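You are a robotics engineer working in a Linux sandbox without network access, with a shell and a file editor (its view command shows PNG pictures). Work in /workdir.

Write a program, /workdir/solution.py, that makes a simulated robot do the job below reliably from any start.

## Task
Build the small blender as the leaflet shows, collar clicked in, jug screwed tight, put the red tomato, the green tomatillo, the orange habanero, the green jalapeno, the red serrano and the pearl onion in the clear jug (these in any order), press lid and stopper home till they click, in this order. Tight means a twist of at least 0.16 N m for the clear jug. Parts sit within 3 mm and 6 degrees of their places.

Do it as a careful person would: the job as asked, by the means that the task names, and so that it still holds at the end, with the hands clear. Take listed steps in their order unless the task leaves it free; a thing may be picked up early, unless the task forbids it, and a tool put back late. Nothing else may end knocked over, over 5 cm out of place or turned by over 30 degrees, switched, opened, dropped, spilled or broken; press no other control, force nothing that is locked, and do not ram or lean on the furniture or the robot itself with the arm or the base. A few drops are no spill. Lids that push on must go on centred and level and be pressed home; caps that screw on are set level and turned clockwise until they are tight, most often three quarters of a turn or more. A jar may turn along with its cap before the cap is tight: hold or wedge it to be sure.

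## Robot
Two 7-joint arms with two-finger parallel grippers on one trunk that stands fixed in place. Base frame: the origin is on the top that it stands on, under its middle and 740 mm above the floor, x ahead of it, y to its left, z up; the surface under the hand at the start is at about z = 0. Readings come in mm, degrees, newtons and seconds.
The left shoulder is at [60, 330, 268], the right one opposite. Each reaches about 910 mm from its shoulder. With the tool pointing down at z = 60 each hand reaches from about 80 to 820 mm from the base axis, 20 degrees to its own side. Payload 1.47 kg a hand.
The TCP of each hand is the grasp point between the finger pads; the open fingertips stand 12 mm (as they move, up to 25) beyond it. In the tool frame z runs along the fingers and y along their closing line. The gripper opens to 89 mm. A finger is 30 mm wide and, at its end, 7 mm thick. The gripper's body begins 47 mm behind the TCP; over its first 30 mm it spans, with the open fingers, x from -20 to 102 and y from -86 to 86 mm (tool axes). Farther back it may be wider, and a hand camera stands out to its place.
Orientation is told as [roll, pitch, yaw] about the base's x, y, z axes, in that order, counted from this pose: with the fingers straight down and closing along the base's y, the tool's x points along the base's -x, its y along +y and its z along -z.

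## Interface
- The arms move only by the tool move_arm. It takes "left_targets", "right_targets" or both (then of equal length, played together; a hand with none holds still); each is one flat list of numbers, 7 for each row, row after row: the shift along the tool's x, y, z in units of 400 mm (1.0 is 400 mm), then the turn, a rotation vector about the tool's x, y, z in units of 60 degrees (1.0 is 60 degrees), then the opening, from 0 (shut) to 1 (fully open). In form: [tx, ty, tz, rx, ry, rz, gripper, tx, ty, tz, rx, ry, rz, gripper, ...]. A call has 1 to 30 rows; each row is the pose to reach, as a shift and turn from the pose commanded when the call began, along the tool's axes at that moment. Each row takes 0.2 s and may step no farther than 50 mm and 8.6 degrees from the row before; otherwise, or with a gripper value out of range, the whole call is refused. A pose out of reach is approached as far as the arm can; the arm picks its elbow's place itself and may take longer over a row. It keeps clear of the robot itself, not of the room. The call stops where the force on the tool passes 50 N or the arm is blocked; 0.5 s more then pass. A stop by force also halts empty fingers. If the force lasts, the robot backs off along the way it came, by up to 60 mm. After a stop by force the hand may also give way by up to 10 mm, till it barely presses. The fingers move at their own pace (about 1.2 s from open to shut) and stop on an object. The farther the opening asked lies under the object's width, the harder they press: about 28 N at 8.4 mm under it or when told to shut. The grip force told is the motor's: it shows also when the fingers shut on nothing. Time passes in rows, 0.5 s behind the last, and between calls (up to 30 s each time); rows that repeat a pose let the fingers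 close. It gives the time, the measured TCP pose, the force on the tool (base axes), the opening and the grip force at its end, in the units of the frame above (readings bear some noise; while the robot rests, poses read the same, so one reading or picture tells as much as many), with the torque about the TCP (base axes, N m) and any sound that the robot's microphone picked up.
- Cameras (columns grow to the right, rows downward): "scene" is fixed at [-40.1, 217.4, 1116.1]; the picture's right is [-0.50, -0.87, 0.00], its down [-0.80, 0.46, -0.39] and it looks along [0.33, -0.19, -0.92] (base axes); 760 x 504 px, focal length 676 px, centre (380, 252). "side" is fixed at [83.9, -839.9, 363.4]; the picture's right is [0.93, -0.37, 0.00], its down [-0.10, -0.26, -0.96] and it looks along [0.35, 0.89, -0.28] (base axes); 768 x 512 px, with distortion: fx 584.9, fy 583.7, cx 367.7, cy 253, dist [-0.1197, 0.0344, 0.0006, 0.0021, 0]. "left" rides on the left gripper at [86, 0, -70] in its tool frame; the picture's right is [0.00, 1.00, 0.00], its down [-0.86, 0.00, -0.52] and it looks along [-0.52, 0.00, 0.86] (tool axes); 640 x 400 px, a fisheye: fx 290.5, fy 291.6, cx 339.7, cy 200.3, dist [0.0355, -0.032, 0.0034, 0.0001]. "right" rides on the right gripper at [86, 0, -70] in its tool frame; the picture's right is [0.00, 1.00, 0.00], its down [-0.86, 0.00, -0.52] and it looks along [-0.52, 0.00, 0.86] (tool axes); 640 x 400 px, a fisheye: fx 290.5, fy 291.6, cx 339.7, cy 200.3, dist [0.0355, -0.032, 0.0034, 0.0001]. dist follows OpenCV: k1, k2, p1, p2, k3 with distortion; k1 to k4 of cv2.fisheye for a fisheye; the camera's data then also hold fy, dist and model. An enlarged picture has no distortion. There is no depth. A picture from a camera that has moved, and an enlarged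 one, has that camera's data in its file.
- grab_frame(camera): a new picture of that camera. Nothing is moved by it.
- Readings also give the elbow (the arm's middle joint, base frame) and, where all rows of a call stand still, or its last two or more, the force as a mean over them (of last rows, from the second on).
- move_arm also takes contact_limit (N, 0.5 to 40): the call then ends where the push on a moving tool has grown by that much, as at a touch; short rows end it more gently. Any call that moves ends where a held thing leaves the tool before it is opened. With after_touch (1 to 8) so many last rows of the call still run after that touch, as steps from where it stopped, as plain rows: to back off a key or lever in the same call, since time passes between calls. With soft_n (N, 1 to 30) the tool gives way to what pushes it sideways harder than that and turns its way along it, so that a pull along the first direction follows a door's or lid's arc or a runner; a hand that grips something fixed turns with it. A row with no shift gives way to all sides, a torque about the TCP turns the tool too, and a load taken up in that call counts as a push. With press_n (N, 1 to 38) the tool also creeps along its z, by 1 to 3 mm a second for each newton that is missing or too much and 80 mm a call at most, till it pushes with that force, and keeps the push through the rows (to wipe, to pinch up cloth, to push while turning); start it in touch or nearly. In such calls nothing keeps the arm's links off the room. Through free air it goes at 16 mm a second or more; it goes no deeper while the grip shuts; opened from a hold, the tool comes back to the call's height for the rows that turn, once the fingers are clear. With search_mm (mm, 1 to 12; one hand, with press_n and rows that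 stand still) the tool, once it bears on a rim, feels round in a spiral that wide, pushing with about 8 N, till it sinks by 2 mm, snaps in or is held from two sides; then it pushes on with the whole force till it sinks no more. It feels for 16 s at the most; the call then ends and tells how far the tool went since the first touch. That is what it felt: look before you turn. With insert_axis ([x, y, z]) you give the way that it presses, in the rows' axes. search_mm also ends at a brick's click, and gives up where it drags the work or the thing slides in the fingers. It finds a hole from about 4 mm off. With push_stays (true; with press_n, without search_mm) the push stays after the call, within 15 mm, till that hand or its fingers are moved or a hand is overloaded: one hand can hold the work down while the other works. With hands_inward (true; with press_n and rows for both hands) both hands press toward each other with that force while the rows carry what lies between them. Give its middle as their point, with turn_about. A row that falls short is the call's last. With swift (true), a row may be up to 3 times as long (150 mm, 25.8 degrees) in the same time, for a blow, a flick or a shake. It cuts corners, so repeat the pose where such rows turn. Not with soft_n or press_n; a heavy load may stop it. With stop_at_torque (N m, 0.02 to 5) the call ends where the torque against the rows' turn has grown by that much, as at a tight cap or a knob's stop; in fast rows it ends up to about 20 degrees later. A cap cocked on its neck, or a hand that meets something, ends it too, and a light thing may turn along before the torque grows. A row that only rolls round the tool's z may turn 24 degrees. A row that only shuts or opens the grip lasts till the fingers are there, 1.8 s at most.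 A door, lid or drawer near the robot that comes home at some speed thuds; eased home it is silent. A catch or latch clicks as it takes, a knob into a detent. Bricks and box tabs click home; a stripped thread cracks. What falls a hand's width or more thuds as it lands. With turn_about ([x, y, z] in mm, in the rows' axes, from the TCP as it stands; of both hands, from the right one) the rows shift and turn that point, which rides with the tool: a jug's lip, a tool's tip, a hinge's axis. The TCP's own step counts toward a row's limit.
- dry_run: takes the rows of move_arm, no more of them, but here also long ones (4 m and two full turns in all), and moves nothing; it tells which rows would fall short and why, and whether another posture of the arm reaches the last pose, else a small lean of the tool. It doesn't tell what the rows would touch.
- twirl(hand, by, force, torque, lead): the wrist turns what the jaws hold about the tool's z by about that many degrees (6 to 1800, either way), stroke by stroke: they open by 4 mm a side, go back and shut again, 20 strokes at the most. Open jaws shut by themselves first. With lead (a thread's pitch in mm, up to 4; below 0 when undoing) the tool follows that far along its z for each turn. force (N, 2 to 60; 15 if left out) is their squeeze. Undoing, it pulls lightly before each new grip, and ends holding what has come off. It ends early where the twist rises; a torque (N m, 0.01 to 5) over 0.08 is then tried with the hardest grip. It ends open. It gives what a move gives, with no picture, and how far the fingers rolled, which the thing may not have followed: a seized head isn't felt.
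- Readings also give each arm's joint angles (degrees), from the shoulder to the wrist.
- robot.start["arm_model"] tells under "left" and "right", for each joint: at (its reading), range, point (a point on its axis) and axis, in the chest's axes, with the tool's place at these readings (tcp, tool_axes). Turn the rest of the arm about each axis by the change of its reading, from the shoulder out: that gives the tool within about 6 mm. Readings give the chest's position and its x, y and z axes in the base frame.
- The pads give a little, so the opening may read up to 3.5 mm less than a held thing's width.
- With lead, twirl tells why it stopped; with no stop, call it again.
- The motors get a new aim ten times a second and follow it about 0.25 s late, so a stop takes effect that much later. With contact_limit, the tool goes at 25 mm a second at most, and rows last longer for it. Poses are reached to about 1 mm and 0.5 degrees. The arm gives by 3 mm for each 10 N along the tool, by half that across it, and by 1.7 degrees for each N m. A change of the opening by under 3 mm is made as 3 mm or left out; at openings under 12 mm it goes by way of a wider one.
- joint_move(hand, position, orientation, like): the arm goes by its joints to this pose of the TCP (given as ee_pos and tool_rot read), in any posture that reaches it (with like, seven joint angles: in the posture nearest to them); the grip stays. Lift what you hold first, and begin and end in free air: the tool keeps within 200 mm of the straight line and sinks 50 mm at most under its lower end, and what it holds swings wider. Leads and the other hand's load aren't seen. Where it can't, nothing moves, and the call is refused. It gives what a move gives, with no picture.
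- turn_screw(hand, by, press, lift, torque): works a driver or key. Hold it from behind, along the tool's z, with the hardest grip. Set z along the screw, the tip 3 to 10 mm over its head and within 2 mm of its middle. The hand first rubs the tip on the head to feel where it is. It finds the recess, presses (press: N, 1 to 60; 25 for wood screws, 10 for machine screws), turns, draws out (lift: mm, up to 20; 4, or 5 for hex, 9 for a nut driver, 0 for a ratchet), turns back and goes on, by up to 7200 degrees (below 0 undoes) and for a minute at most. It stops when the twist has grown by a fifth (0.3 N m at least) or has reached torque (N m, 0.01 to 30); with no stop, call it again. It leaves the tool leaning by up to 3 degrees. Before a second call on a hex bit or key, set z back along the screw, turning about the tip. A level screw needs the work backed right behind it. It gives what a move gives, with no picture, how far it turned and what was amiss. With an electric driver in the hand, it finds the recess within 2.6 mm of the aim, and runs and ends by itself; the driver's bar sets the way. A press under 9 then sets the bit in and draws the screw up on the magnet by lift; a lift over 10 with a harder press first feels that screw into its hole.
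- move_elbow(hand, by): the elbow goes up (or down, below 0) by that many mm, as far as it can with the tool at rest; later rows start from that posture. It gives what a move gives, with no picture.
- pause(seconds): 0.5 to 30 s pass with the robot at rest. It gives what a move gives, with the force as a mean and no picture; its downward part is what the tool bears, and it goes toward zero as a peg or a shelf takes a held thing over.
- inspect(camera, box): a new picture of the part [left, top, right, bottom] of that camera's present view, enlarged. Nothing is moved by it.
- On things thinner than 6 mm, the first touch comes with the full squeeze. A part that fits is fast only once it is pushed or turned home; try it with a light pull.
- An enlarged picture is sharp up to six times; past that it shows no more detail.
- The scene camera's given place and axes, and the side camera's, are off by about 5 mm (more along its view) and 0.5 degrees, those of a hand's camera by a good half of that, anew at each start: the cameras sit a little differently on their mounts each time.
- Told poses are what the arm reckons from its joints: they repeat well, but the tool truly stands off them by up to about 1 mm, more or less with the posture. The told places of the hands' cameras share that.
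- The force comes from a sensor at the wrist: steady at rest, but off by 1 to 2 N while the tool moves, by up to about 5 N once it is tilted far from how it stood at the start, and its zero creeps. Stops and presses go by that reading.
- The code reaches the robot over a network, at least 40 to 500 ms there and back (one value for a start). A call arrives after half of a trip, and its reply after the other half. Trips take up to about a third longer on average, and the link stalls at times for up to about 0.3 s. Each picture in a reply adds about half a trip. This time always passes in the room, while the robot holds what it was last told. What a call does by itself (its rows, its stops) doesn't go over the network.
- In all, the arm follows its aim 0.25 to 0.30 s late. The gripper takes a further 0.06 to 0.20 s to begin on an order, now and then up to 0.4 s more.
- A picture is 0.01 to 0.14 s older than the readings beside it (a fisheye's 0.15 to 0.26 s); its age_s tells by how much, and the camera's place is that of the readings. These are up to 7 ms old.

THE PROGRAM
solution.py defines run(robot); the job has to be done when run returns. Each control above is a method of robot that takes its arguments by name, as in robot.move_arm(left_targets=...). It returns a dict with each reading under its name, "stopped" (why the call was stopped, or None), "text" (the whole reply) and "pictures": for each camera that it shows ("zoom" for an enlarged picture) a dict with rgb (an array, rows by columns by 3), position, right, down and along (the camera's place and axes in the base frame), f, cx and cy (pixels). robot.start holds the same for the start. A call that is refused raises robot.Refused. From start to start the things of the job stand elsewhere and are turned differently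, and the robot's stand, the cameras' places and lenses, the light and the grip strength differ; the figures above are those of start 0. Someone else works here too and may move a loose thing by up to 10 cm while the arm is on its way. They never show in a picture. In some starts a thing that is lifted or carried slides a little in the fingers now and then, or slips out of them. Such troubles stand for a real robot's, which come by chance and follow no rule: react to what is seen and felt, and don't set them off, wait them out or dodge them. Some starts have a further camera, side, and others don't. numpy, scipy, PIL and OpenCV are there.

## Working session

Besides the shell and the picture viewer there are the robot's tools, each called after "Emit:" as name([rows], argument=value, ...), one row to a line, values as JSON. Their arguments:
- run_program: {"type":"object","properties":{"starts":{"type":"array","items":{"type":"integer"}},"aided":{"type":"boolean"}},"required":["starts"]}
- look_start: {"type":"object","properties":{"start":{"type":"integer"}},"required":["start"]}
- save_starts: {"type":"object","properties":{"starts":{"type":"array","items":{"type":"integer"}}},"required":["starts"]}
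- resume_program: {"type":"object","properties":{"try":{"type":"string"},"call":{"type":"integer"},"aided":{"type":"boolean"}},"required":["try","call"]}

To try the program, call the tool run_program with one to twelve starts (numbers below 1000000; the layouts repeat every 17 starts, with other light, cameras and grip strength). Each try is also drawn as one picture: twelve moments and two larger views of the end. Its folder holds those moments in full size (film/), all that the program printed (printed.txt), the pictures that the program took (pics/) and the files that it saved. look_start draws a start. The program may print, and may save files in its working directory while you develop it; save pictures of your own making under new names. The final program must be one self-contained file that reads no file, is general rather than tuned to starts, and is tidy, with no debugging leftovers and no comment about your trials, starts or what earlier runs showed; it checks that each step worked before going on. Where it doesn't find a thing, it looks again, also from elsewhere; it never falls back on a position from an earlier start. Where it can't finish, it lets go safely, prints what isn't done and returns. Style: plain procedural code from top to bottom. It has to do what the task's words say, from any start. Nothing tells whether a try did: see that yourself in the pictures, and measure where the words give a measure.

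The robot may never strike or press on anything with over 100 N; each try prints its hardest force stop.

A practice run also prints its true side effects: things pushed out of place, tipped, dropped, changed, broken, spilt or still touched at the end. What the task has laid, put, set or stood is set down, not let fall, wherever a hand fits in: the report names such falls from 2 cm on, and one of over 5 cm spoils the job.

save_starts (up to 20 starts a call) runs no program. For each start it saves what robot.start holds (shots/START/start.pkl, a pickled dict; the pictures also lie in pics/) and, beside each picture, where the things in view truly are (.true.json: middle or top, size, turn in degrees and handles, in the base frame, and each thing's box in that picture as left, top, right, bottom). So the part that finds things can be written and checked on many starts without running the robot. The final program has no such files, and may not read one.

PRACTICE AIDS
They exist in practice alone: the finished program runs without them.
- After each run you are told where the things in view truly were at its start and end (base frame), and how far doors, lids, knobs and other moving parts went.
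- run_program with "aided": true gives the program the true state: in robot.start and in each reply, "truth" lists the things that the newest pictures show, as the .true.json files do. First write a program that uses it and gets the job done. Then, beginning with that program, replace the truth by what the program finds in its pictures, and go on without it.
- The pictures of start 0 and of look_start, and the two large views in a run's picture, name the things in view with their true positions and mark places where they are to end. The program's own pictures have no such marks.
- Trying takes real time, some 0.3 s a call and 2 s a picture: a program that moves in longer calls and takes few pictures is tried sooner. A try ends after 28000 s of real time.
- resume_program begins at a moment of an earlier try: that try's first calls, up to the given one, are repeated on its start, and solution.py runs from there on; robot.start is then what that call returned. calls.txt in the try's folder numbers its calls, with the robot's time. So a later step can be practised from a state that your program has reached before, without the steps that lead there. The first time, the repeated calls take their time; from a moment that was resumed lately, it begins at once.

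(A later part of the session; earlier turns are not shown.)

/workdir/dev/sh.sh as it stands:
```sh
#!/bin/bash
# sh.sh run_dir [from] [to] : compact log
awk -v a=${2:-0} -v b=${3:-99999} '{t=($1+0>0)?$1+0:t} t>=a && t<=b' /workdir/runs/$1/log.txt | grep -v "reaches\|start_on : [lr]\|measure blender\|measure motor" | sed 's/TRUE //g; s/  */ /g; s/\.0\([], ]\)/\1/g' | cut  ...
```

```bash
cd /workdir; W=190 dev/sh.sh 039_start5 | head -90
```

```text
 35 survey : coll:6,779 gask:5,563 haba:7,339 jala:5 jug:5,889 lid:4 moto:2 onio:6,604 roto:4,515 serr:6,155 stop:6,640 toma:5 toma:5,170
 60 calibrate left: False err [102.97 11.99 -3.78] tilt 0.0/0 yaw 42
 92 start_on : NO WAY of 36
 92 calibrate left: False err [ 4.41 -0.88 -5.61] tilt 0.1/0 yaw 42
 119 start_on : NO WAY of 36
 119 calibrate left: False err [ 5.12 -0.54 -4.1 ] tilt 0.0/0 yaw 42
 146 solve_mount : 0.15
 146 calibrate right: True err [ 0.57 -0.09 -0. ] tilt 0.0/0 yaw 1
 154 measure jug: #15 sup 0.61 ctr-err [1.12 0.51 0.08] yaw -1 tilt 91.2/92
 159 measure collar: #16 sup 0.90 err [ 1.35 1.11 -0.46] tilt 0.7/0 yaw 1
 169 measure collar: #17 sup 0.94 err [0.03 0.2 0.26] tilt 0.1/0 yaw -0
 179 touch right: False short [-1.24 0.03 -0.13] F [0.7 0.3 0.2] 
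 185 take collar right: True w=58.1 f=27.7 collar [405, 127, 143] yaw -93 tilt 0 z [133, 153]
 198 measure collar: #20 sup 0.83 err [ 0.45 -0.42 0.23] tilt 0.2/0 yaw -0
 198 bring collar right: True
 [move_arm t=202.3 stop=stopped in row 5 (right hand): the force on the tool changed by as much as was asked; the commanded reach=False heard=snap]
 203 touch right: True short [ 0.27 -0.23 5.14] F [-0.7 -1.4 -0.3] collar [209, -260, 102] yaw -41 tilt 0 z [92, 112]
 203 lower collar right: True
 206 put_in collar: collar [209, -260, 102] yaw -41 tilt 0 z [92, 112]
 219 touch right: True short [-0.1 0.37 1.32] F [0.6 0.2 0.6] 
 228 press_home collar right: collar [209, -260, 102] yaw -41 tilt 0 z [92, 112]
 228 fit_collar : done collar [209, -260, 102] yaw -41 tilt 0 z [92, 112]
 232 measure rotor: #21 sup 0.88 err [ 1.2 0.43 -1.52] tilt 0.7/0
 245 measure rotor: #22 sup 0.85 err [1.22 0.02 0.25] tilt 0.3/0
 253 touch left: False short [0.1 0.45 0.71] F [-0.5 -0.1 -0.1] 
 258 take rotor left: True w=12.8 f=27.9 rotor [273, 6, 152] yaw -134 tilt 0 z [133, 171]
 280 start_on : NO WAY of 24
 280 bring rotor left: False
 292 find_blender : right
 317 start_on : NO WAY of 24
 317 bring rotor left: False
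 327 find_blender : right
 352 start_on : NO WAY of 24
 352 bring rotor left: False
 362 touch left: True short [ 0.4 -0.4 5.5] F [-0.5 0.7 0.9] rotor [273, 6, 27] yaw -135 tilt 2 z [8, 46]
BACKOFF 361.8 rotor [273.8 5. 60.5] 12.8 27.2 rotor [273, 6, 27] yaw -135 tilt 2 z [8, 46]
 377 measure rotor: #27 sup 0.87 err [ 0.82 0.53 -1.49] tilt 0.8/0
 391 measure rotor: #28 sup 0.86 err [ 0.77 -0.04 -0.05] tilt 0.4/0
 402 touch left: False short [-0.36 -0.13 0.5 ] F [-0.2 0.5 0.6] 
 406 take rotor left: True w=12.8 f=28.4 rotor [272, 7, 151] yaw -135 tilt 1 z [132, 171]
 428 start_on : NO WAY of 24
 428 bring rotor left: False
 439 find_blender : right
 465 start_on : NO WAY of 24
 465 bring rotor left: False
 476 find_blender : right
 502 start_on : NO WAY of 24
 502 bring rotor left: False
 511 touch left: True short [ 0.1 -0.2 5. ] F [-0.4 1. 0.7] rotor [272, 6, 27] yaw -135 tilt 2 z [7, 46]
BACKOFF 511.4 rotor [272.8 5.7 59.9] 12.8 27.6 rotor [272, 6, 27] yaw -135 tilt 2 z [7, 46]
 528 measure rotor: #33 sup 0.87 err [ 0.75 0.89 -1.38] tilt 0.7/0
 541 measure rotor: #34 sup 0.85 err [0.5 0.29 0.05] tilt 0.4/0
 547 touch left: False short [ 0.23 -0.36 0. ] F [-0.2 0.8 0.4] 
 552 take rotor left: True w=12.8 f=27.6 rotor [272, 7, 152] yaw -135 tilt 1 z [133, 171]
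 572 start_on : NO WAY of 24
 572 bring rotor left: False
 584 find_blender : right
 610 start_on : NO WAY of 24
 610 bring rotor left: False
 622 find_blender : right
 650 start_on : NO WAY of 24
 650 bring rotor left: False
 659 touch left: True short [-0.1 0.3 5. ] F [-0.6 1.1 1.2] rotor [271, 7, 27] yaw -136 tilt 1 z [7, 46]
BACKOFF 658.9 rotor [271.6 6.1 59.5] 12.8 28.5 rotor [271, 7, 27] yaw -136 tilt 1 z [7, 46]
 675 measure rotor: #39 sup 0.85 err [ 1.24 -0.09 -1.56] tilt 0.7/0
 688 measure rotor: #40 sup 0.85 err [ 1.21 -0.68 0.42] tilt 0.4/0
 699 touch left: False short [ 0.2 -0.09 -0.06] F [-0.8 0.8 0.7] 
 704 take rotor left: True w=12.8 f=28.2 rotor [270, 7, 152] yaw -136 tilt 2 z [132, 171]
 724 start_on : NO WAY of 24
 724 bring rotor left: False
 736 find_blender : right
 762 start_on : NO WAY of 24
 762 bring rotor left: False
 773 find_blender : right
 800 start_on : NO WAY of 24
 800 bring rotor left: False
 810 touch left: True short [ 0.4 -0.3 4.8] F [-0.9 1.1 1.2] rotor [271, 8, 27] yaw -136 tilt 1 z [8, 45]
BACKOFF 809.7 rotor [271.6 6.9 59.7] 12.8 27.7 rotor [271, 8, 27] yaw -136 tilt 1 z [8, 45]
 825 measure rotor: #45 sup 0.83 err [ 1.33 0.36 -1.87] tilt 2.2/0
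 838 measure rotor: #46 sup 0.86 err [ 1.25 -0.38 0.25] tilt 0.4/0
 844 touch left: False short [ 0.21 -0.55 0.1 ] F [-0.8 0.8 1. ] 
 849 take rotor left: True w=12.8 f=27.8 rotor [271, 9, 151] yaw -136 tilt 2 z [132, 171]
 871 start_on : NO WAY of 24
 871 bring rotor left: False
 882 find_blender : right
 909 start_on : NO WAY of 24
 909 bring rotor left: False
 920 find_blender : right
 947 start_on : NO WAY of 24
 947 bring rotor left: False
```

View /workdir/runs/039_start5/film.png

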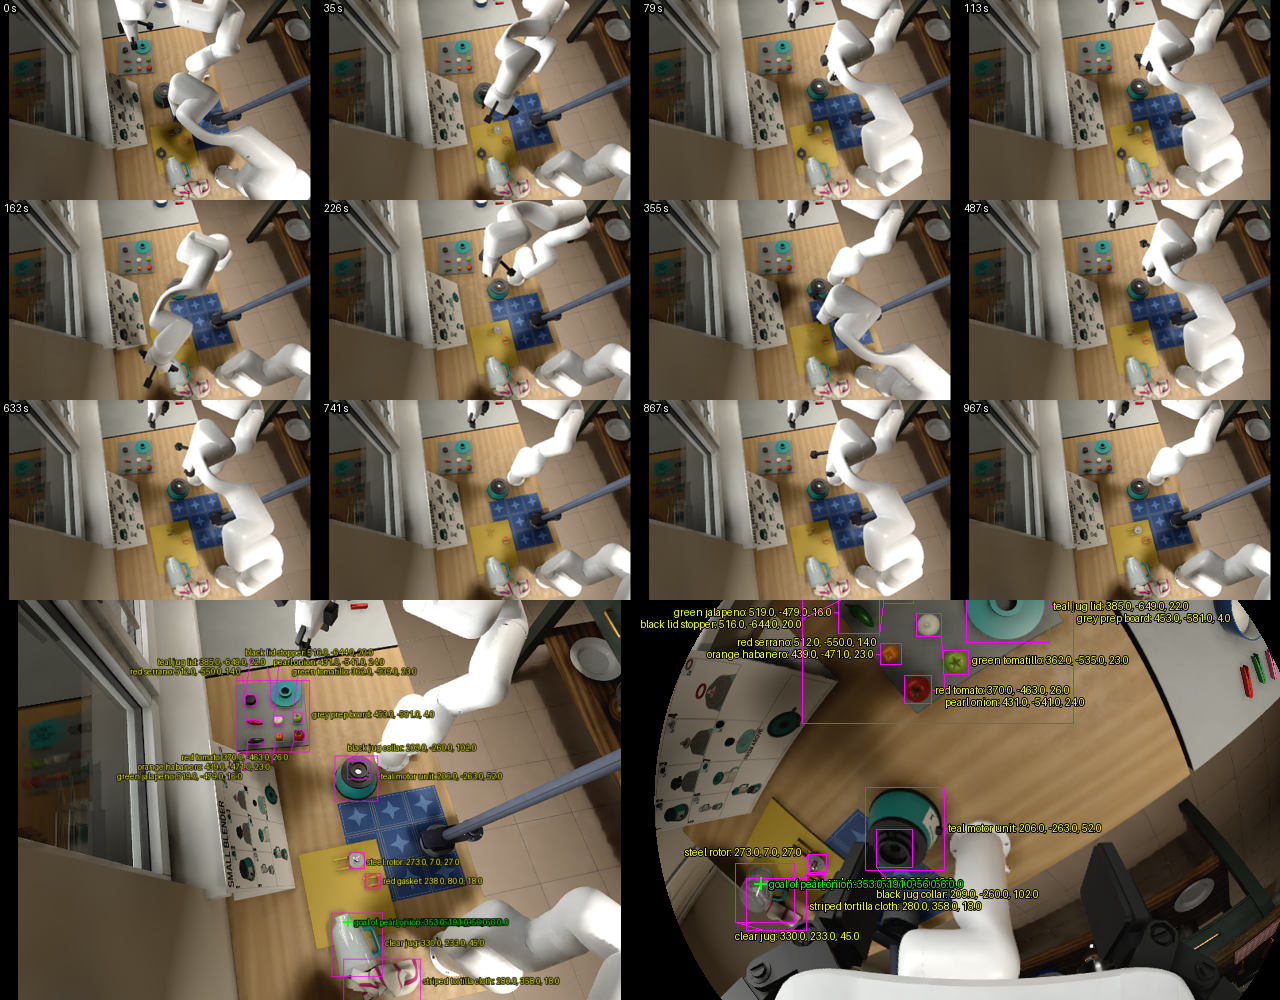

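```bash
cd /workdir; W=200 dev/sh.sh 039_start7 | awk '/fit_gasket/{f=1} f' | head -70
```

```text
 579 fit_gasket : done gasket [363, -159, 103] yaw -82 tilt 2 z [100, 106]
 585 measure jug: #51 sup 0.72 ctr-err [2.56 1.77 0.75] yaw 0 tilt 84.3/85
 594 measure jug: #52 sup 0.61 ctr-err [ 2.54 1.94 -0.01] yaw -0 tilt 84.2/85
 605 touch left: False short [-0.08 -0.24 -0.01] F [ 0.9 -1.1 -0.5] 
 610 take jug left: True w=8.6 f=27.7 jug [397, 294, 166] yaw 79 tilt 84 z [73, 259]
 616 bring jug left: False
 627 find_blender : right
 642 measure jug: #58 sup 0.48 ctr-err [ 1.94 -1.4 -3.54] yaw 1 tilt 0.7/3
 642 bring jug left: True
 650 touch left: True short [-0.09 -0.12 4.85] F [ 0.7 -0.4 2.2] jug [379, -172, 186] yaw -41 tilt 3 z [107, 265]
 653 orbit left: -20 tw -0.07 F [ 0.6 -0.3 1. ] z 256.6 rel 70 m -131 [361, -157] foot 107 tilt 3
 655 orbit left: -20 tw -0.06 F [-0.2 -0.6 1. ] z 257.5 rel 50 m -131 [361, -157] foot 109 tilt 2
 657 orbit left: -20 tw 0.01 F [-2. -0.2 0.7] z 257.2 rel 30 m -131 [361, -157] foot 108 tilt 2
 658 touch left: False short [-0.1 -0.4 0.1] F [ 0.2 -0.1 -1.3] jug [362, -179, 192] yaw -101 tilt 2 z [114, 270]
 662 catch_thread left: False
 662 lower jug left: False
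 674 find_blender : right
 687 measure jug: #63 sup 0.54 ctr-err [ 1.65 -3.23 -3.5 ] yaw 1 tilt 0.9/3
 687 bring jug left: True
 695 touch left: True short [ 0.05 -0.39 4.89] F [ 0.8 -0.4 1.5] jug [381, -171, 186] yaw -41 tilt 2 z [108, 264]
 698 orbit left: -20 tw -0.02 F [-0.2 0.2 1.8] z 257.6 rel 70 m -131 [361, -157] foot 109 tilt 2
 700 orbit left: -20 tw -0.08 F [0.2 0.1 0.4] z 258.8 rel 50 m -131 [361, -157] foot 110 tilt 1
 702 orbit left: -19 tw -0.04 F [-0.2 -0.1 0.3] z 260 rel 31 m -131 [361, -157] foot 110 tilt 3
 703 touch left: False short [-0.4 -0.3 -0.7] F [ 0.2 -0.7 -1.4] jug [366, -183, 193] yaw -100 tilt 3 z [116, 270]
 707 catch_thread left: False
 707 lower jug left: False
 719 touch left: True short [0.7 0.4 5.5] F [ 0.9 -1.4 -2.4] jug [396, 294, 43] yaw 80 tilt 84 z [-49, 135]
BACKOFF 718.6 jug [461.7 291.4 103.2] 8.6 28 jug [396, 294, 43] yaw 80 tilt 84 z [-49, 135]
 729 measure jug: #64 sup 0.70 ctr-err [1.78 0.82 0.48] yaw -0 tilt 84.3/85
 738 measure jug: #65 sup 0.53 ctr-err [2.57 0.62 0.7 ] yaw -1 tilt 84.1/85
 744 touch left: False short [ 0.18 -0.41 -0.08] F [ 0.2 -0.7 -0.3] 
 749 take jug left: True w=9.4 f=28 jug [399, 295, 165] yaw 76 tilt 83 z [70, 260]
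 757 bring jug left: False
 768 find_blender : right
 781 measure jug: #71 sup 0.56 ctr-err [-0.25 -0.17 -0.96] yaw 1 tilt 0.7/2
 781 bring jug left: True
 790 touch left: True short [-0.42 -0.44 9.17] F [ 0.6 -1.1 1.7] jug [361, -137, 187] yaw 95 tilt 2 z [110, 265]
 812 feel_in jug left: False took 22s by [ 2.8 -0.7 0.2] jug [364, -139, 187] yaw 95 tilt 1 z [110, 264]
 812 lower jug left: False
 824 find_blender : right
 838 measure jug: #76 sup 0.47 ctr-err [ 0.16 -0.19 -0.15] yaw -0 tilt 0.6/2
 838 bring jug left: True
 846 touch left: True short [-0.09 -0.78 8.88] F [ 1.5 -1.4 1.1] jug [351, -141, 188] yaw 125 tilt 2 z [110, 265]
 869 feel_in jug left: False took 22s by [3. 0.9 3.5] jug [351, -145, 187] yaw 125 tilt 3 z [110, 265]
 869 lower jug left: False
 882 touch left: True short [0.4 0.6 6.7] F [ 0.2 -1. -1.8] jug [397, 292, 43] yaw 78 tilt 83 z [-51, 137]
BACKOFF 882.2 jug [456.9 244.9 108.2] 8.6 27.4 jug [397, 292, 43] yaw 78 tilt 83 z [-51, 137]
 895 measure jug: #77 sup 0.71 ctr-err [1.62 1.14 0.36] yaw -0 tilt 84.3/85
 903 measure jug: #78 sup 0.52 ctr-err [2.37 0.89 1. ] yaw -0 tilt 84.1/85
 911 touch left: False short [ 0.9 -0.63 0.42] F [ 0.4 -1. -0.4] 
 916 take jug left: True w=9.4 f=28.6 jug [400, 292, 165] yaw 76 tilt 83 z [70, 259]
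 924 bring jug left: False
 935 find_blender : right
 949 measure jug: #84 sup 0.58 ctr-err [ 0.39 1.08 -3.96] yaw 0 tilt 0.1/2
 949 bring jug left: True
 953 touch left: True short [ 0.61 -0.37 5.66] F [ 1. -0.5 -0.5] jug [363, -138, 188] yaw 95 tilt 2 z [110, 265]
 955 orbit left: -20 tw 0.02 F [ 0.8 -0.4 -0.4] z 258.7 rel 206 m -131 [361, -157] foot 110 tilt 2
 958 orbit left: -20 tw 0.02 F [ 1.1 -0.6 0.4] z 258.7 rel 185 m -131 [361, -157] foot 109 tilt 3
 960 orbit left: -20 tw 0.00 F [ 1.6 -1.5 1. ] z 259.3 rel 165 m -131 [361, -157] foot 109 tilt 2
 961 touch left: True short [-0.5 0.2 -6.1] F [-0.2 -0.2 2.2] jug [381, -147, 187] yaw 34 tilt 2 z [109, 265]
 962 catch_thread left: True
 962 lower jug left: True
 965 put_in jug: jug [383, -153, 186] yaw 34 tilt 7 z [103, 270]
```

```bash
cd /workdir; W=200 dev/sh.sh 039_start3 | awk '/put_in gasket/{f=1} f' | head -70
```

```text
 354 put_in gasket: gasket [316, -242, 104] yaw -128 tilt 8 z [99, 110]
 367 measure gasket: #30 sup 0.79 err [1.29 1.02 0.98] tilt 9.1/8
 367 sight_gasket left: z 103.1 tilt 9.1 gasket [316, -242, 104] yaw -128 tilt 8 z [99, 110]
 388 touch left: False short [ 0.53 -0.58 3.08] F [-0.9 1.4 5.1] 
 398 tamp_gasket : gasket [316, -243, 103] yaw -128 tilt 5 z [98, 108]
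 401 measure gasket: #31 sup 0.75 err [ 0.23 2.36 -0.54] tilt 3.9/5
 401 sight_gasket left: z 100.5 tilt 3.9 gasket [316, -243, 103] yaw -128 tilt 5 z [98, 108]
 401 fit_gasket : done gasket [316, -243, 103] yaw -128 tilt 5 z [98, 108]
 410 measure jug: #32 sup 0.65 ctr-err [-2.47 0.86 1.78] yaw -0 tilt 85.5/85
 421 measure jug: #33 sup 0.58 ctr-err [-1.4 -0.32 1.69] yaw -0 tilt 85.9/85
 430 touch left: False short [-0.13 -0.36 0.86] F [0. 0.1 0.7] 
 436 take jug left: True w=9.4 f=27.4 jug [330, 158, 168] yaw 160 tilt 84 z [82, 254]
 445 swing left: refused [ 363.97 -229.24 400. ] [ 56.32 3.51 1.02 102.56 32.38 36.52 142.45]
 445 swing left: refused [ 359.17 -217.57 400. ] [ 60.43 -0.87 -0.03 109.98 13.82 26.72 170.51]
 445 start_on : NO WAY of 24
 445 bring jug left: False
 458 find_blender : right
 470 swing left: refused [ 363.65 -230.2 400. ] [ 56.38 3.63 1.05 102.43 32.29 36.48 142.59]
 470 swing left: refused [ 358.85 -218.53 400. ] [ 60.49 -0.74 -0.01 109.84 13.7 26.71 170.68]
 470 start_on : NO WAY of 24
 470 bring jug left: False
 484 find_blender : right
 496 swing left: refused [ 363.76 -230.11 400. ] [ 56.36 3.63 1.05 102.43 32.3 36.49 142.56]
 496 swing left: refused [ 358.96 -218.44 400. ] [ 60.47 -0.75 -0.01 109.84 13.72 26.72 170.65]
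 496 start_on : NO WAY of 24
 496 bring jug left: False
 509 touch left: True short [0.4 0.2 5.5] F [-0.2 0.6 -0.5] jug [330, 155, 45] yaw 160 tilt 84 z [-41, 131]
BACKOFF 509.4 jug [348.9 217.4 105.3] 9.4 27.8 jug [330, 155, 45] yaw 160 tilt 84 z [-41, 131]
 523 measure jug: #38 sup 0.63 ctr-err [-1.86 0.63 2.09] yaw -0 tilt 85.5/85
 533 measure jug: #39 sup 0.60 ctr-err [-0.95 -0.72 1.61] yaw -0 tilt 85.9/85
 548 touch left: False short [-0.02 0.4 -0.16] F [-0.3 0.5 0.5] 
 553 take jug left: True w=9.4 f=28.1 jug [329, 156, 167] yaw 161 tilt 84 z [82, 253]
 561 swing left: refused [ 363.67 -230.07 400. ] [ 56.48 3.52 1.02 102.64 32.18 36.14 142.6 ]
 561 swing left: refused [ 358.86 -218.43 400. ] [ 60.54 -0.8 -0.02 109.99 13.3 26.47 170.96]
 561 start_on : NO WAY of 24
 561 bring jug left: False
 575 find_blender : right
 588 swing left: refused [ 363.66 -230. 400. ] [ 56.48 3.51 1.02 102.66 32.18 36.14 142.6 ]
 588 swing left: refused [ 358.85 -218.36 400. ] [ 60.54 -0.81 -0.02 110.01 13.3 26.47 170.96]
 588 start_on : NO WAY of 24
 588 bring jug left: False
 601 find_blender : right
 614 swing left: refused [ 363.55 -230.01 400. ] [ 56.5 3.5 1.02 102.67 32.18 36.13 142.61]
 614 swing left: refused [ 358.74 -218.36 400. ] [ 60.55 -0.82 -0.02 110.02 13.29 26.46 170.98]
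 614 start_on : NO WAY of 24
 614 bring jug left: False
 627 touch left: True short [0.3 0.8 5.2] F [-0.6 0.4 0.8] jug [331, 155, 45] yaw 161 tilt 85 z [-41, 131]
BACKOFF 626.7 jug [349.4 218.2 104.9] 9.4 27.8 jug [331, 155, 45] yaw 161 tilt 85 z [-41, 131]
 641 measure jug: #44 sup 0.64 ctr-err [-1.75 0.6 1.69] yaw -1 tilt 85.5/85
 652 measure jug: #45 sup 0.60 ctr-err [-1.03 -0.46 1.66] yaw -1 tilt 85.9/85
 667 touch left: False short [ 0.13 -0.59 -0.42] F [-0.5 0.1 0.5] 
 673 take jug left: True w=9.4 f=27.7 jug [329, 158, 168] yaw 161 tilt 84 z [82, 254]
 682 swing left: refused [ 363. -229.81 400. ] [ 56.6 3.46 0.99 102.62 31.55 36.26 143.14]
 682 swing left: refused [ 358.16 -218.32 400. ] [ 60.59 -0.81 -0.01 109.86 12.65 26.82 171.54]
 682 start_on : NO WAY of 24
 682 bring jug left: False
 697 find_blender : right
 710 swing left: refused [ 362.91 -229.59 400. ] [ 56.61 3.42 0.98 102.68 31.56 36.26 143.12]
 710 swing left: refused [ 358.07 -218.1 400. ] [ 60.6 -0.86 -0.02 109.91 12.66 26.82 171.53]
 710 start_on : NO WAY of 24
 710 bring jug left: False
 724 find_blender : right
 736 swing left: refused [ 362.84 -229.84 400. ] [ 56.62 3.45 0.99 102.64 31.53 36.25 143.16]
 736 swing left: refused [ 358. -218.35 400. ] [ 60.61 -0.82 -0.01 109.87 12.63 26.82 171.57]
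 736 start_on : NO WAY of 24
 736 bring jug left: False
 750 touch left: True short [0.5 0.9 6. ] F [-0.3 0.3 -0.4] jug [330, 157, 45] yaw 161 tilt 84 z [-41, 131]
BACKOFF 750 jug [348. 218.6 105.4] 9.4 28.4 jug [330, 157, 45] yaw 161 tilt 84 z [-41, 131]
 765 measure jug: #50 sup 0.63 ctr-err [-1.57 0.02 0.61] yaw -1 tilt 85.6/85
 776 measure jug: #51 sup 0.62 ctr-err [-1.27 -1.16 1.99] yaw -0 tilt 85.9/85
```

```bash
cd /workdir; W=200 dev/sh.sh 039_start7 965 | head -30; echo; W=200 dev/sh.sh 039_start7 0 580 | awk '/fit_rotor/{f=1} f' | head -50
```

```text
 965 put_in jug: jug [383, -153, 186] yaw 34 tilt 7 z [103, 270]

 484 fit_rotor : done rotor [364, -159, 105] yaw 105 tilt 0 z [86, 123]
 490 measure gasket: #44 sup 0.82 err [ 1.07 -0.31 -2.49] tilt 1.1/0
 501 measure gasket: #45 sup 0.93 err [ 0.29 -0.86 -0.32] tilt 0.4/0
 511 touch right: False short [ 0.52 -0.69 0.2 ] F [-0.4 -0.2 -0.6] 
 515 take gasket right: True w=4.7 f=26.2 gasket [284, 125, 141] yaw -100 tilt 1 z [139, 144]
 527 measure gasket: #48 sup 0.84 err [ 2.46 -2.12 -0.17] tilt 13.5/15
 527 bring gasket right: True
 534 touch right: True short [0.03 0.33 8.67] F [-0.5 -0.3 0.2] gasket [365, -160, 111] yaw -82 tilt 15 z [100, 121]
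 534 lower gasket right: True
 537 put_in gasket: gasket [363, -159, 106] yaw -82 tilt 12 z [97, 115]
 547 measure gasket: #49 sup 0.77 err [ 1.94 -1.37 -0.05] tilt 11.0/12
 547 sight_gasket right: z 104.2 tilt 11 gasket [363, -159, 106] yaw -82 tilt 12 z [97, 115]
 568 touch left: False short [ 0.36 -1.01 2.98] F [0. 0.5 4.6] 
 575 tamp_gasket : gasket [363, -159, 103] yaw -82 tilt 2 z [100, 106]
 579 measure gasket: #50 sup 0.71 err [ 0.3 -0.18 -0.14] tilt 1.7/2
 579 sight_gasket left: z 100.9 tilt 1.7 gasket [363, -159, 103] yaw -82 tilt 2 z [100, 106]
 579 fit_gasket : done gasket [363, -159, 103] yaw -82 tilt 2 z [100, 106]
```

```bash
cd /workdir; for s in 2 6 8 10 11 12 1; do echo "== $s"; W=170 dev/sh.sh 039_start$s | grep -E "fit_|False$|NO WAY|BACKOFF|gasket :|sight_gasket|feel_in|stroke|catch_|measure jug|touch.*jug|put_in jug|refused" | awk '/fit_rotor/{f=1} f' | grep -v "put_in gasket" | cut -c1-150 | head -48; done
```

```text
== 2
 246 fit_rotor : done rotor [323, -124, 105] yaw -110 tilt 0 z [86, 123]
BACKOFF 397.5 gasket [202.2 134.1 43. ] 4.9 26.4 gasket [223, 129, 19] yaw -92 tilt 3 z [16, 23]
BACKOFF 557.2 gasket [203.5 134.1 43.1] 5.1 26.2 gasket [224, 130, 20] yaw -93 tilt 5 z [15, 25]
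 636 sight_gasket right: z 103.8 tilt 8.1 gasket [322, -124, 104] yaw -69 tilt 8 z [98, 111]
 668 tamp_gasket : gasket [322, -124, 104] yaw -70 tilt 6 z [98, 109]
 673 sight_gasket left: z 101.7 tilt 4.9 gasket [322, -124, 104] yaw -70 tilt 6 z [98, 109]
 673 fit_gasket : done gasket [322, -124, 104] yaw -70 tilt 6 z [98, 109]
 680 measure jug: #62 sup 0.66 ctr-err [-0.39 1.94 0.54] yaw -0 tilt 84.7/85
 690 measure jug: #63 sup 0.56 ctr-err [1.56 0.91 0.23] yaw -0 tilt 84.4/85
 711 bring jug left: False
 739 measure jug: #69 sup 0.59 ctr-err [ 0.73 1.28 -3.17] yaw -0 tilt 0.7/2
 744 touch left: True short [-0.25 -0.69 5.76] F [-0.8 -1.1 -0.4] jug [337, -107, 187] yaw 52 tilt 1 z [110, 263]
 753 touch left: False short [-0.2 0.4 -1.3] F [-0.2 -0.1 -1.7] jug [344, -125, 193] yaw -8 tilt 2 z [115, 271]
 756 catch_thread left: False
 756 lower jug left: False
 786 measure jug: #74 sup 0.49 ctr-err [ 0.49 0.74 -0.94] yaw -1 tilt 0.9/1
 796 touch left: True short [ 0.37 -0.42 8.31] F [ 0.5 -0.6 0.2] jug [327, -102, 188] yaw 82 tilt 2 z [110, 265]
 821 feel_in jug left: False took 24s by [1.8 0.5 3.6] jug [336, -107, 187] yaw 80 tilt 4 z [107, 266]
 821 lower jug left: False
 834 touch left: True short [ 0.5 -0.8 5.6] F [ 0.2 -0.5 -1. ] jug [231, 279, 44] yaw 88 tilt 85 z [-49, 136]
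BACKOFF 834 jug [301.3 219.6 83.7] 8.9 27.4 jug [231, 279, 44] yaw 88 tilt 85 z [-49, 136]
 846 measure jug: #75 sup 0.64 ctr-err [0.68 1.76 0.45] yaw -0 tilt 84.5/85
 856 measure jug: #76 sup 0.57 ctr-err [2.6 0.36 0.11] yaw -0 tilt 84.4/85
 881 bring jug left: False
 910 measure jug: #82 sup 0.55 ctr-err [ 0.43 2.64 -3.57] yaw 2 tilt 1.2/2
 915 touch left: True short [0.47 0.36 3.85] F [-0.5 2.8 0.4] jug [338, -108, 184] yaw 49 tilt 0 z [109, 259]
 924 touch left: True short [-0.1 -0.3 -7. ] F [2.2 1.1 0.3] jug [344, -129, 183] yaw -12 tilt 0 z [108, 257]
 925 catch_thread left: True
 928 put_in jug: jug [344, -129, 183] yaw -12 tilt 0 z [108, 257]
 1000 stroke right: False
 1057 stroke right: True
 1065 fit_jug : done jug [305, -105, 179] yaw 122 tilt 0 z [105, 254]
BACKOFF 1469.7 lid [ 390.1 -590.7 45. ] 0 22.9 lid [306, -546, 22] yaw -10 tilt 0 z [8, 36]
 1558 fit_lid : done lid [317, -124, 260] yaw 70 tilt 0 z [246, 274]
 1616 feel_in stopper right: True took 10s by [-2.2 -0.5 -4.4] stopper [316, -124, 280] yaw 45 tilt 1 z [268, 292]
 1644 fit_stopper : done stopper [317, -124, 276] yaw 45 tilt 0 z [264, 288]
== 6
 242 fit_rotor : done rotor [392, -195, 105] yaw -128 tilt 0 z [86, 123]
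 311 sight_gasket right: z 103.6 tilt 11.1 gasket [393, -195, 105] yaw -95 tilt 10 z [97, 113]
 341 tamp_gasket : gasket [393, -195, 103] yaw -94 tilt 2 z [100, 106]
 345 sight_gasket left: z 100.8 tilt 2.2 gasket [393, -195, 103] yaw -94 tilt 2 z [100, 106]
 345 fit_gasket : done gasket [393, -195, 103] yaw -94 tilt 2 z [100, 106]
 354 measure jug: #32 sup 0.67 ctr-err [ 0.57 -0.25 2.36] yaw -0 tilt 84.4/85
 362 measure jug: #33 sup 0.56 ctr-err [0.81 0.84 1.41] yaw 0 tilt 85.1/85
 382 bring jug left: False
 412 measure jug: #39 sup 0.59 ctr-err [-0.36 -1.35 1.58] yaw -1 tilt 1.4/2
 418 touch left: True short [ 0.72 0.32 11.22] F [-0.6 0. -1.1] jug [396, -170, 187] yaw 87 tilt 2 z [111, 264]
 442 feel_in jug left: False took 24s by [ 3.2 -1. 1. ] jug [396, -173, 186] yaw 87 tilt 2 z [110, 263]
 442 lower jug left: False
 473 measure jug: #44 sup 0.62 ctr-err [-1.01 -0.91 2.41] yaw -1 tilt 0.5/1
 482 touch left: True short [ 1.09 0.53 11.39] F [-0.5 0.3 -1.5] jug [402, -171, 188] yaw 72 tilt 2 z [110, 265]
 507 feel_in jug left: False took 24s by [ 2.5 -0.1 -0.8] jug [410, -174, 187] yaw 71 tilt 3 z [108, 266]
 507 lower jug left: False
 520 touch left: True short [0. 0.4 5.4] F [-1.1 -0.1 -1.5] jug [387, 250, 45] yaw 142 tilt 86 z [-42, 132]
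BACKOFF 520 jug [467.6 275.8 98.7] 9.3 27.9 jug [387, 250, 45] yaw 142 tilt 86 z [-42, 132]
 531 measure jug: #45 sup 0.68 ctr-err [-0.6 0.32 0.4 ] yaw 1 tilt 86.0/85
 540 measure jug: #46 sup 0.44 ctr-err [0.21 1.15 1.02] yaw 1 tilt 85.7/85
 565 bring jug left: False
 594 measure jug: #52 sup 0.43 ctr-err [ 0.58 -0.95 -1.1 ] yaw 0 tilt 1.2/2
 604 touch left: True short [-0.96 -0.18 8.53] F [-0.5 -0.3 -1.3] jug [394, -171, 188] yaw 86 tilt 2 z [110, 265]
 628 feel_in jug left: False took 24s by [ 3.4 -0.6 0.9] jug [395, -173, 187] yaw 86 tilt 2 z [110, 264]
 628 lower jug left: False
 658 measure jug: #57 sup 0.61 ctr-err [ 0.8 1. -3.27] yaw -1 tilt 1.5/2
 668 touch left: True short [0.11 0.16 6.14] F [-0.3 0.1 -1.5] jug [401, -174, 187] yaw 72 tilt 2 z [110, 265]
 676 touch left: False short [ 1. -0.2 -0.9] F [-0.6 -0.1 -2. ] jug [416, -191, 193] yaw 12 tilt 2 z [117, 270]
 681 catch_thread left: False
 681 lower jug left: False
 695 touch left: True short [-0.6 -0.3 6.9] F [-0.4 -0.1 -0.5] jug [387, 248, 46] yaw 141 tilt 85 z [-43, 135]
BACKOFF 695.4 jug [468.7 273.2 98.9] 8.7 28.4 jug [387, 248, 46] yaw 141 tilt 85 z [-43, 135]
 707 measure jug: #58 sup 0.70 ctr-err [ 0.08 -0.19 0.36] yaw 1 tilt 84.9/85
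 716 measure jug: #59 sup 0.56 ctr-err [1.02 1.49 0.88] yaw 0 tilt 84.5/85
 738 bring jug left: False
 767 measure jug: #65 sup 0.46 ctr-err [ 0.44 -0.86 -1.06] yaw 0 tilt 1.9/2
 777 touch left: True short [-0.3 -0.88 8.18] F [-0.4 -0.5 -0.5] jug [394, -173, 187] yaw 86 tilt 1 z [111, 264]
 801 feel_in jug left: False took 24s by [ 3.7 -0.8 2.9] jug [393, -176, 187] yaw 86 tilt 3 z [108, 265]
 801 lower jug left: False
 830 measure jug: #70 sup 0.60 ctr-err [ 1.02 1.76 -3.69] yaw -1 tilt 0.6/1
 840 touch left: True short [-0.58 -0.3 6.05] F [-0.5 -0.1 -0.8] jug [399, -176, 187] yaw 71 tilt 0 z [112, 262]
 848 touch left: True short [-0.1 0. -7. ] F [ 0. 0.2 -3. ] jug [415, -191, 183] yaw 11 tilt 0 z [108, 258]
 850 catch_thread left: True
 852 put_in jug: jug [415, -191, 183] yaw 11 tilt 0 z [108, 258]
 914 stroke right: False
 974 stroke right: True
 982 fit_jug : done jug [375, -183, 179] yaw 140 tilt 0 z [105, 254]
BACKOFF 1331.7 serrano [ 437.6 -579.1 399.4] 14.8 0.6 serrano [438, -579, 250] yaw 79 tilt 64 z [235, 264]
== 8
 235 fit_rotor : done rotor [332, -171, 105] yaw -18 tilt 0 z [86, 123]
BACKOFF 268.1 gasket [311.7 -92.4 389.2] 0 20.8 gasket [228, 73, 373] yaw -73 tilt 0 z [371, 375]
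BACKOFF 296.2 gasket [351.4 -61.9 36. ] 14.1 0.1 gasket [334, -70, 6] yaw 129 tilt 10 z [-2, 14]
BACKOFF 432.5 gasket [351.9 -63.4 34.7] 4.8 26.7 gasket [334, -70, 8] yaw 131 tilt 12 z [0, 16]
 536 sight_gasket left: z 103.2 tilt 9.4 gasket [333, -171, 105] yaw 139 tilt 9 z [98, 112]
 561 tamp_gasket : gasket [333, -172, 104] yaw 139 tilt 7 z [98, 110]
 564 sight_gasket left: z 102.9 tilt 8.4 gasket [333, -172, 104] yaw 139 tilt 7 z [98, 110]
 589 tamp_gasket : gasket [333, -172, 104] yaw 139 tilt 6 z [98, 110]
 591 sight_gasket left: z 100.8 tilt 5.3 gasket [333, -172, 104] yaw 139 tilt 6 z [98, 110]
 591 fit_gasket : done gasket [333, -172, 104] yaw 139 tilt 6 z [98, 110]
 597 measure jug: #57 sup 0.69 ctr-err [ 1.87 -0.11 0.65] yaw -0 tilt 84.3/85
 605 measure jug: #58 sup 0.68 ctr-err [ 0.2 -0.53 0.91] yaw 0 tilt 84.5/85
 619 swing left: refused [ 297.96 -132.98 400. ] [ 84.72 22.04 -3.98 68.74 -40.13 108.16 -61.3 ]
 628 measure jug: #61 sup 0.56 ctr-err [ 0.21 -0.6 0.44] yaw -2 tilt 1.6/1
 636 touch left: True short [-0.24 -0.01 8.42] F [ 0. -0.5 -0.9] jug [340, -151, 186] yaw 69 tilt 0 z [111, 261]
 638 feel_in jug left: True took 2s by [-0.3 -0.4 -1.6] jug [340, -152, 184] yaw 69 tilt 0 z [109, 259]
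 646 touch left: True short [ 0. 0.1 -7. ] F [-0.4 -0.8 -2.4] jug [353, -169, 183] yaw 9 tilt 0 z [108, 258]
 648 catch_thread left: True
 650 put_in jug: jug [353, -168, 183] yaw 9 tilt 0 z [108, 258]
 709 stroke right: False
 764 stroke right: True
 771 fit_jug : done jug [317, -153, 179] yaw 128 tilt 0 z [104, 254]
BACKOFF 800.6 tomato [ 267.9 -439.8 45.9] 39.6 0.4 tomato [268, -441, 26] yaw 106 tilt 4 z [5, 46]
BACKOFF 905.1 tomatillo [ 239.6 -507.6 64.9] 40.3 1 tomatillo [239, -507, 23] yaw 106 tilt 4 z [6, 41]
BACKOFF 1060.7 habanero [ 333.2 -470.3 163.3] 24.8 0.1 habanero [341, -458, 21] yaw 142 tilt 79 z [-2, 44]
 1299 fit_lid : done lid [330, -170, 260] yaw -17 tilt 0 z [246, 274]
 1348 feel_in stopper right: True took 7s by [-0.3 -0.6 -4.8] stopper [331, -170, 280] yaw -46 tilt 1 z [267, 292]
 1372 fit_stopper : done stopper [330, -170, 276] yaw -47 tilt 0 z [264, 288]
== 10
 228 fit_rotor : done rotor [399, -194, 105] yaw 84 tilt 0 z [86, 123]
 291 sight_gasket right: z 104 tilt 12.5 gasket [399, -194, 106] yaw -98 tilt 12 z [97, 115]
 319 tamp_gasket : gasket [399, -194, 104] yaw -98 tilt 5 z [99, 108]
 323 sight_gasket left: z 101.6 tilt 3.1 gasket [399, -194, 104] yaw -98 tilt 5 z [99, 108]
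 323 fit_gasket : done gasket [399, -194, 104] yaw -98 tilt 5 z [99, 108]
 329 measure jug: #32 sup 0.67 ctr-err [ 0.9 -0.67 1.06] yaw 0 tilt 84.2/85
 343 measure jug: #33 sup 0.62 ctr-err [ 0.21 -0.32 0.15] yaw 0 tilt 84.5/85
BACKOFF 346.3 jug [344.5 184.2 141.2] 35.6 0.1 jug [436, 217, 45] yaw -83 tilt 85 z [-43, 133]
 360 measure jug: #34 sup 0.68 ctr-err [ 1.01 -0.68 1.07] yaw 1 tilt 84.3/85
 378 measure jug: #35 sup 0.71 ctr-err [ 0.32 -0.72 0.99] yaw 0 tilt 84.3/85
 402 measure jug: #38 sup 0.55 ctr-err [0.48 1.24 0.15] yaw 1 tilt 2.8/3
 410 touch right: True short [-0.46 0.08 8.63] F [-0.6 0.1 -2.5] jug [418, -204, 187] yaw -25 tilt 0 z [111, 262]
 422 feel_in jug right: True took 11s by [ 1.7 -0.4 -1.7] jug [420, -204, 185] yaw -26 tilt 0 z [110, 260]
 429 touch right: True short [-0.2 0. -6.9] F [ 0.9 0.5 -4.6] jug [401, -217, 183] yaw -85 tilt 0 z [108, 258]
 431 catch_thread right: True
 433 put_in jug: jug [401, -217, 183] yaw -85 tilt 0 z [108, 257]
 480 stroke right: False
 532 stroke right: True
 538 fit_jug : done jug [411, -175, 179] yaw 58 tilt 0 z [104, 254]
 933 fit_lid : done lid [400, -194, 260] yaw 47 tilt 0 z [246, 274]
 995 feel_in stopper right: True took 6s by [-0.6 -0.3 -3.4] stopper [400, -195, 281] yaw 32 tilt 0 z [268, 293]
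 1018 fit_stopper : done stopper [400, -194, 276] yaw 32 tilt 0 z [264, 288]
== 11
 288 fit_rotor : done rotor [345, -312, 105] yaw -103 tilt 0 z [86, 123]
 358 sight_gasket right: z 103.6 tilt 10.7 gasket [346, -311, 105] yaw -121 tilt 10 z [98, 112]
 388 tamp_gasket : gasket [346, -311, 103] yaw -121 tilt 4 z [99, 107]
 392 sight_gasket left: z 100.3 tilt 2.7 gasket [346, -311, 103] yaw -121 tilt 4 z [99, 107]
 392 fit_gasket : done gasket [346, -311, 103] yaw -121 tilt 4 z [99, 107]
 401 measure jug: #34 sup 0.68 ctr-err [1.95 0.5 0.02] yaw -0 tilt 84.8/85
 414 measure jug: #35 sup 0.59 ctr-err [ 2.62 -0.16 -0.52] yaw -0 tilt 85.1/85
 435 swing right: refused [ 312.24 -275.96 400. ] [ 28.91 -8.78 0.56 102.35 -18.66 128.31 -18.84]
 445 measure jug: #38 sup 0.62 ctr-err [ 1.4 0.29 -0.55] yaw 0 tilt 1.2/1
 456 touch right: True short [ 0.04 -0.47 6.08] F [ 1.7 -0.9 0.1] jug [365, -323, 184] yaw -30 tilt 0 z [109, 258]
 465 touch right: True short [-0.2 0.3 -7.1] F [ 2.5 -0.3 -1.5] jug [346, -334, 183] yaw -91 tilt 0 z [108, 257]
 466 catch_thread right: True
 469 put_in jug: jug [346, -334, 183] yaw -90 tilt 0 z [108, 257]
 534 stroke right: False
 588 stroke right: True
 596 fit_jug : done jug [358, -293, 179] yaw 55 tilt 0 z [105, 254]
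 1059 fit_lid : done lid [345, -311, 260] yaw 72 tilt 0 z [246, 274]
 1125 fit_stopper : done stopper [345, -311, 276] yaw 72 tilt 0 z [264, 288]
== 12
 223 fit_rotor : done rotor [402, 76, 105] yaw -44 tilt 0 z [86, 123]
 290 sight_gasket right: z 104.1 tilt 11.3 gasket [400, 76, 106] yaw -108 tilt 11 z [98, 113]
 314 tamp_gasket : gasket [400, 76, 105] yaw -108 tilt 10 z [99, 112]
 317 sight_gasket right: z 103.7 tilt 10.3 gasket [400, 76, 105] yaw -108 tilt 10 z [99, 112]
 343 tamp_gasket : gasket [400, 75, 104] yaw -108 tilt 6 z [98, 109]
 346 sight_gasket left: z 102.7 tilt 6.9 gasket [400, 75, 104] yaw -108 tilt 6 z [98, 109]
 373 tamp_gasket : gasket [400, 76, 103] yaw -108 tilt 4 z [99, 107]
 376 sight_gasket right: z 100.6 tilt 3.5 gasket [400, 76, 103] yaw -108 tilt 4 z [99, 107]
 376 fit_gasket : done gasket [400, 76, 103] yaw -108 tilt 4 z [99, 107]
 386 measure jug: #35 sup 0.50 ctr-err [ 2.5 1.48 -1.24] yaw 1 tilt 86.5/86
 396 measure jug: #36 sup 0.46 ctr-err [-0.04 -1.94 1.14] yaw -2 tilt 84.8/86
 420 measure jug: #39 sup 0.37 ctr-err [ 3.02 -2.43 0.62] yaw -7 tilt 1.7/2
 428 touch right: True short [-0.28 -0.11 10.22] F [0.1 0. 0.2] jug [416, 92, 187] yaw 43 tilt 1 z [112, 263]
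 444 feel_in jug right: True took 16s by [ 0.9 -1.9 -2.8] jug [417, 90, 184] yaw 43 tilt 0 z [109, 259]
 452 touch right: True short [ 0. -0.2 -7. ] F [ 0.6 -0.6 -1.7] jug [423, 70, 183] yaw -16 tilt 0 z [108, 257]
 453 catch_thread right: True
 455 put_in jug: jug [423, 70, 183] yaw -16 tilt 0 z [108, 257]
 510 stroke left: False
 555 stroke left: True
 562 fit_jug : done jug [389, 92, 179] yaw 130 tilt 0 z [105, 254]
 977 fit_lid : done lid [403, 75, 260] yaw 122 tilt 0 z [246, 274]
BACKOFF 1001.7 stopper [ 244.8 -284.4 44.9] 0 20.7 stopper [287, -234, 20] yaw 105 tilt 0 z [8, 32]
 1082 fit_stopper : done stopper [403, 75, 276] yaw 141 tilt 0 z [264, 288]
== 1
 256 fit_rotor : done rotor [402, -174, 105] yaw 160 tilt 0 z [86, 123]
 328 sight_gasket right: z 102.6 tilt 8.6 gasket [401, -174, 104] yaw -124 tilt 8 z [98, 111]
 356 tamp_gasket : gasket [401, -174, 103] yaw -124 tilt 4 z [99, 107]
 359 sight_gasket left: z 100.3 tilt 2.6 gasket [401, -174, 103] yaw -124 tilt 4 z [99, 107]
 359 fit_gasket : done gasket [401, -174, 103] yaw -124 tilt 4 z [99, 107]
 366 measure jug: #32 sup 0.67 ctr-err [ 0.78 -0.86 1.37] yaw 0 tilt 84.6/85
 384 measure jug: #33 sup 0.59 ctr-err [-1.06 -0.98 -0.57] yaw 0 tilt 84.4/85
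 408 measure jug: #36 sup 0.35 ctr-err [14.48 -4.22 -2.71] yaw 1 tilt 1.5/2
 418 touch right: True short [ 0.21 -0.32 6.7 ] F [-0.6 -1. 0.8] jug [365, -171, 187] yaw -170 tilt 1 z [110, 263]
 427 touch right: False short [ 0.6 0.1 -0.8] F [-0.3 -0.9 -2.2] jug [384, -139, 192] yaw 130 tilt 1 z [116, 268]
 430 catch_thread right: False
 430 lower jug right: False
 461 measure jug: #41 sup 0.46 ctr-err [-2.28 1.3 -6.85] yaw 1 tilt 0.8/1
 471 touch right: True short [0.87 0.04 1.47] F [-0.2 -0.5 0.5] jug [384, -183, 186] yaw -156 tilt 1 z [110, 263]
 479 touch right: False short [-0.2 0.3 -0.7] F [-0.2 -0.7 -1.7] jug [381, -164, 193] yaw 145 tilt 4 z [115, 271]
 483 catch_thread right: False
 483 lower jug right: False
 512 measure jug: #46 sup 0.37 ctr-err [ 0.4 -1.06 -6.75] yaw 1 tilt 0.2/1
 522 touch right: True short [0.39 0.15 2.29] F [-0.3 -0.6 -1.3] jug [421, -185, 187] yaw -35 tilt 1 z [110, 263]
 531 touch right: False short [-0.6 0.5 -0.7] F [-0.2 -0.5 -2. ] jug [404, -197, 193] yaw -95 tilt 3 z [115, 271]
 535 catch_thread right: False
 535 lower jug right: False
 548 touch right: True short [-0.2 -0.5 5.2] F [-0.6 -0.6 -0.8] jug [455, 195, 44] yaw -75 tilt 85 z [-42, 131]
BACKOFF 547.6 jug [397.4 156.9 88.4] 9.3 27.3 jug [455, 195, 44] yaw -75 tilt 85 z [-42, 131]
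 565 measure jug: #47 sup 0.70 ctr-err [ 1.79 -0.61 1.8 ] yaw 1 tilt 84.7/85
 583 measure jug: #48 sup 0.60 ctr-err [-0.3 -0.78 -0.27] yaw 1 tilt 84.6/85
 608 measure jug: #51 sup 0.34 ctr-err [-0.52 -2.59 -0.23] yaw -1 tilt 1.2/2
 617 touch right: True short [0.05 0.27 7.64] F [-0.6 -0.8 -1.4] jug [381, -175, 186] yaw -168 tilt 2 z [108, 264]
 626 touch right: False short [ 0.7 0.3 -0.3] F [-0.8 -0.7 -1.6] jug [389, -156, 193] yaw 132 tilt 2 z [115, 270]
 629 catch_thread right: False
 629 lower jug right: False
 656 measure jug: #56 sup 0.46 ctr-err [ 0.41 -3.07 -1.31] yaw -1 tilt 2.0/2
 666 touch right: True short [0.73 0.43 8.56] F [-0.7 -0.7 -1.4] jug [379, -173, 187] yaw -168 tilt 0 z [112, 262]
 690 feel_in jug right: False took 24s by [ 3. -2.4 0.4] jug [379, -176, 187] yaw -167 tilt 2 z [111, 264]
 690 lower jug right: False
 719 measure jug: #61 sup 0.63 ctr-err [ 0.53 -0.31 -0.85] yaw 0 tilt 0.2/0
 728 touch right: True short [0.04 0.32 5.57] F [ 0. 2.3 -2.4] jug [416, -190, 184] yaw -50 tilt 0 z [109, 258]
 737 touch right: True short [-0.3 -0.3 -7. ] F [-0.3 -0.8 -1.1] jug [395, -194, 183] yaw -108 tilt 0 z [108, 257]
 738 catch_thread right: True
 741 put_in jug: jug [395, -194, 183] yaw -108 tilt 0 z [108, 257]
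 797 stroke right: False
 847 stroke right: True
 854 fit_jug : done jug [418, -158, 179] yaw 41 tilt 0 z [104, 254]
 1300 fit_lid : done lid [402, -173, 260] yaw 14 tilt 0 z [246, 274]
 1304 swing right: refused [600.19 -28.81 327.6 ] [29.14 15.74 0. 85.3 -0. 63.95 -0. ]
 1304 swing right: refused [605.17 -41.36 327.6 ] [29.57 15.8 -0.42 85.09 -4.14 64.65 16.33]
 1360 swing right: refused [ 393.67 -644.63 327.6 ] [-47.19 -12.77 -0.91 117.54 11.46 64.98 -49.11]
 1360 swing right: refused [ 391.23 -657.91 327.6 ] [-47.25 -13. -0.7 118.35 8.27 61.84 -33.12]
```

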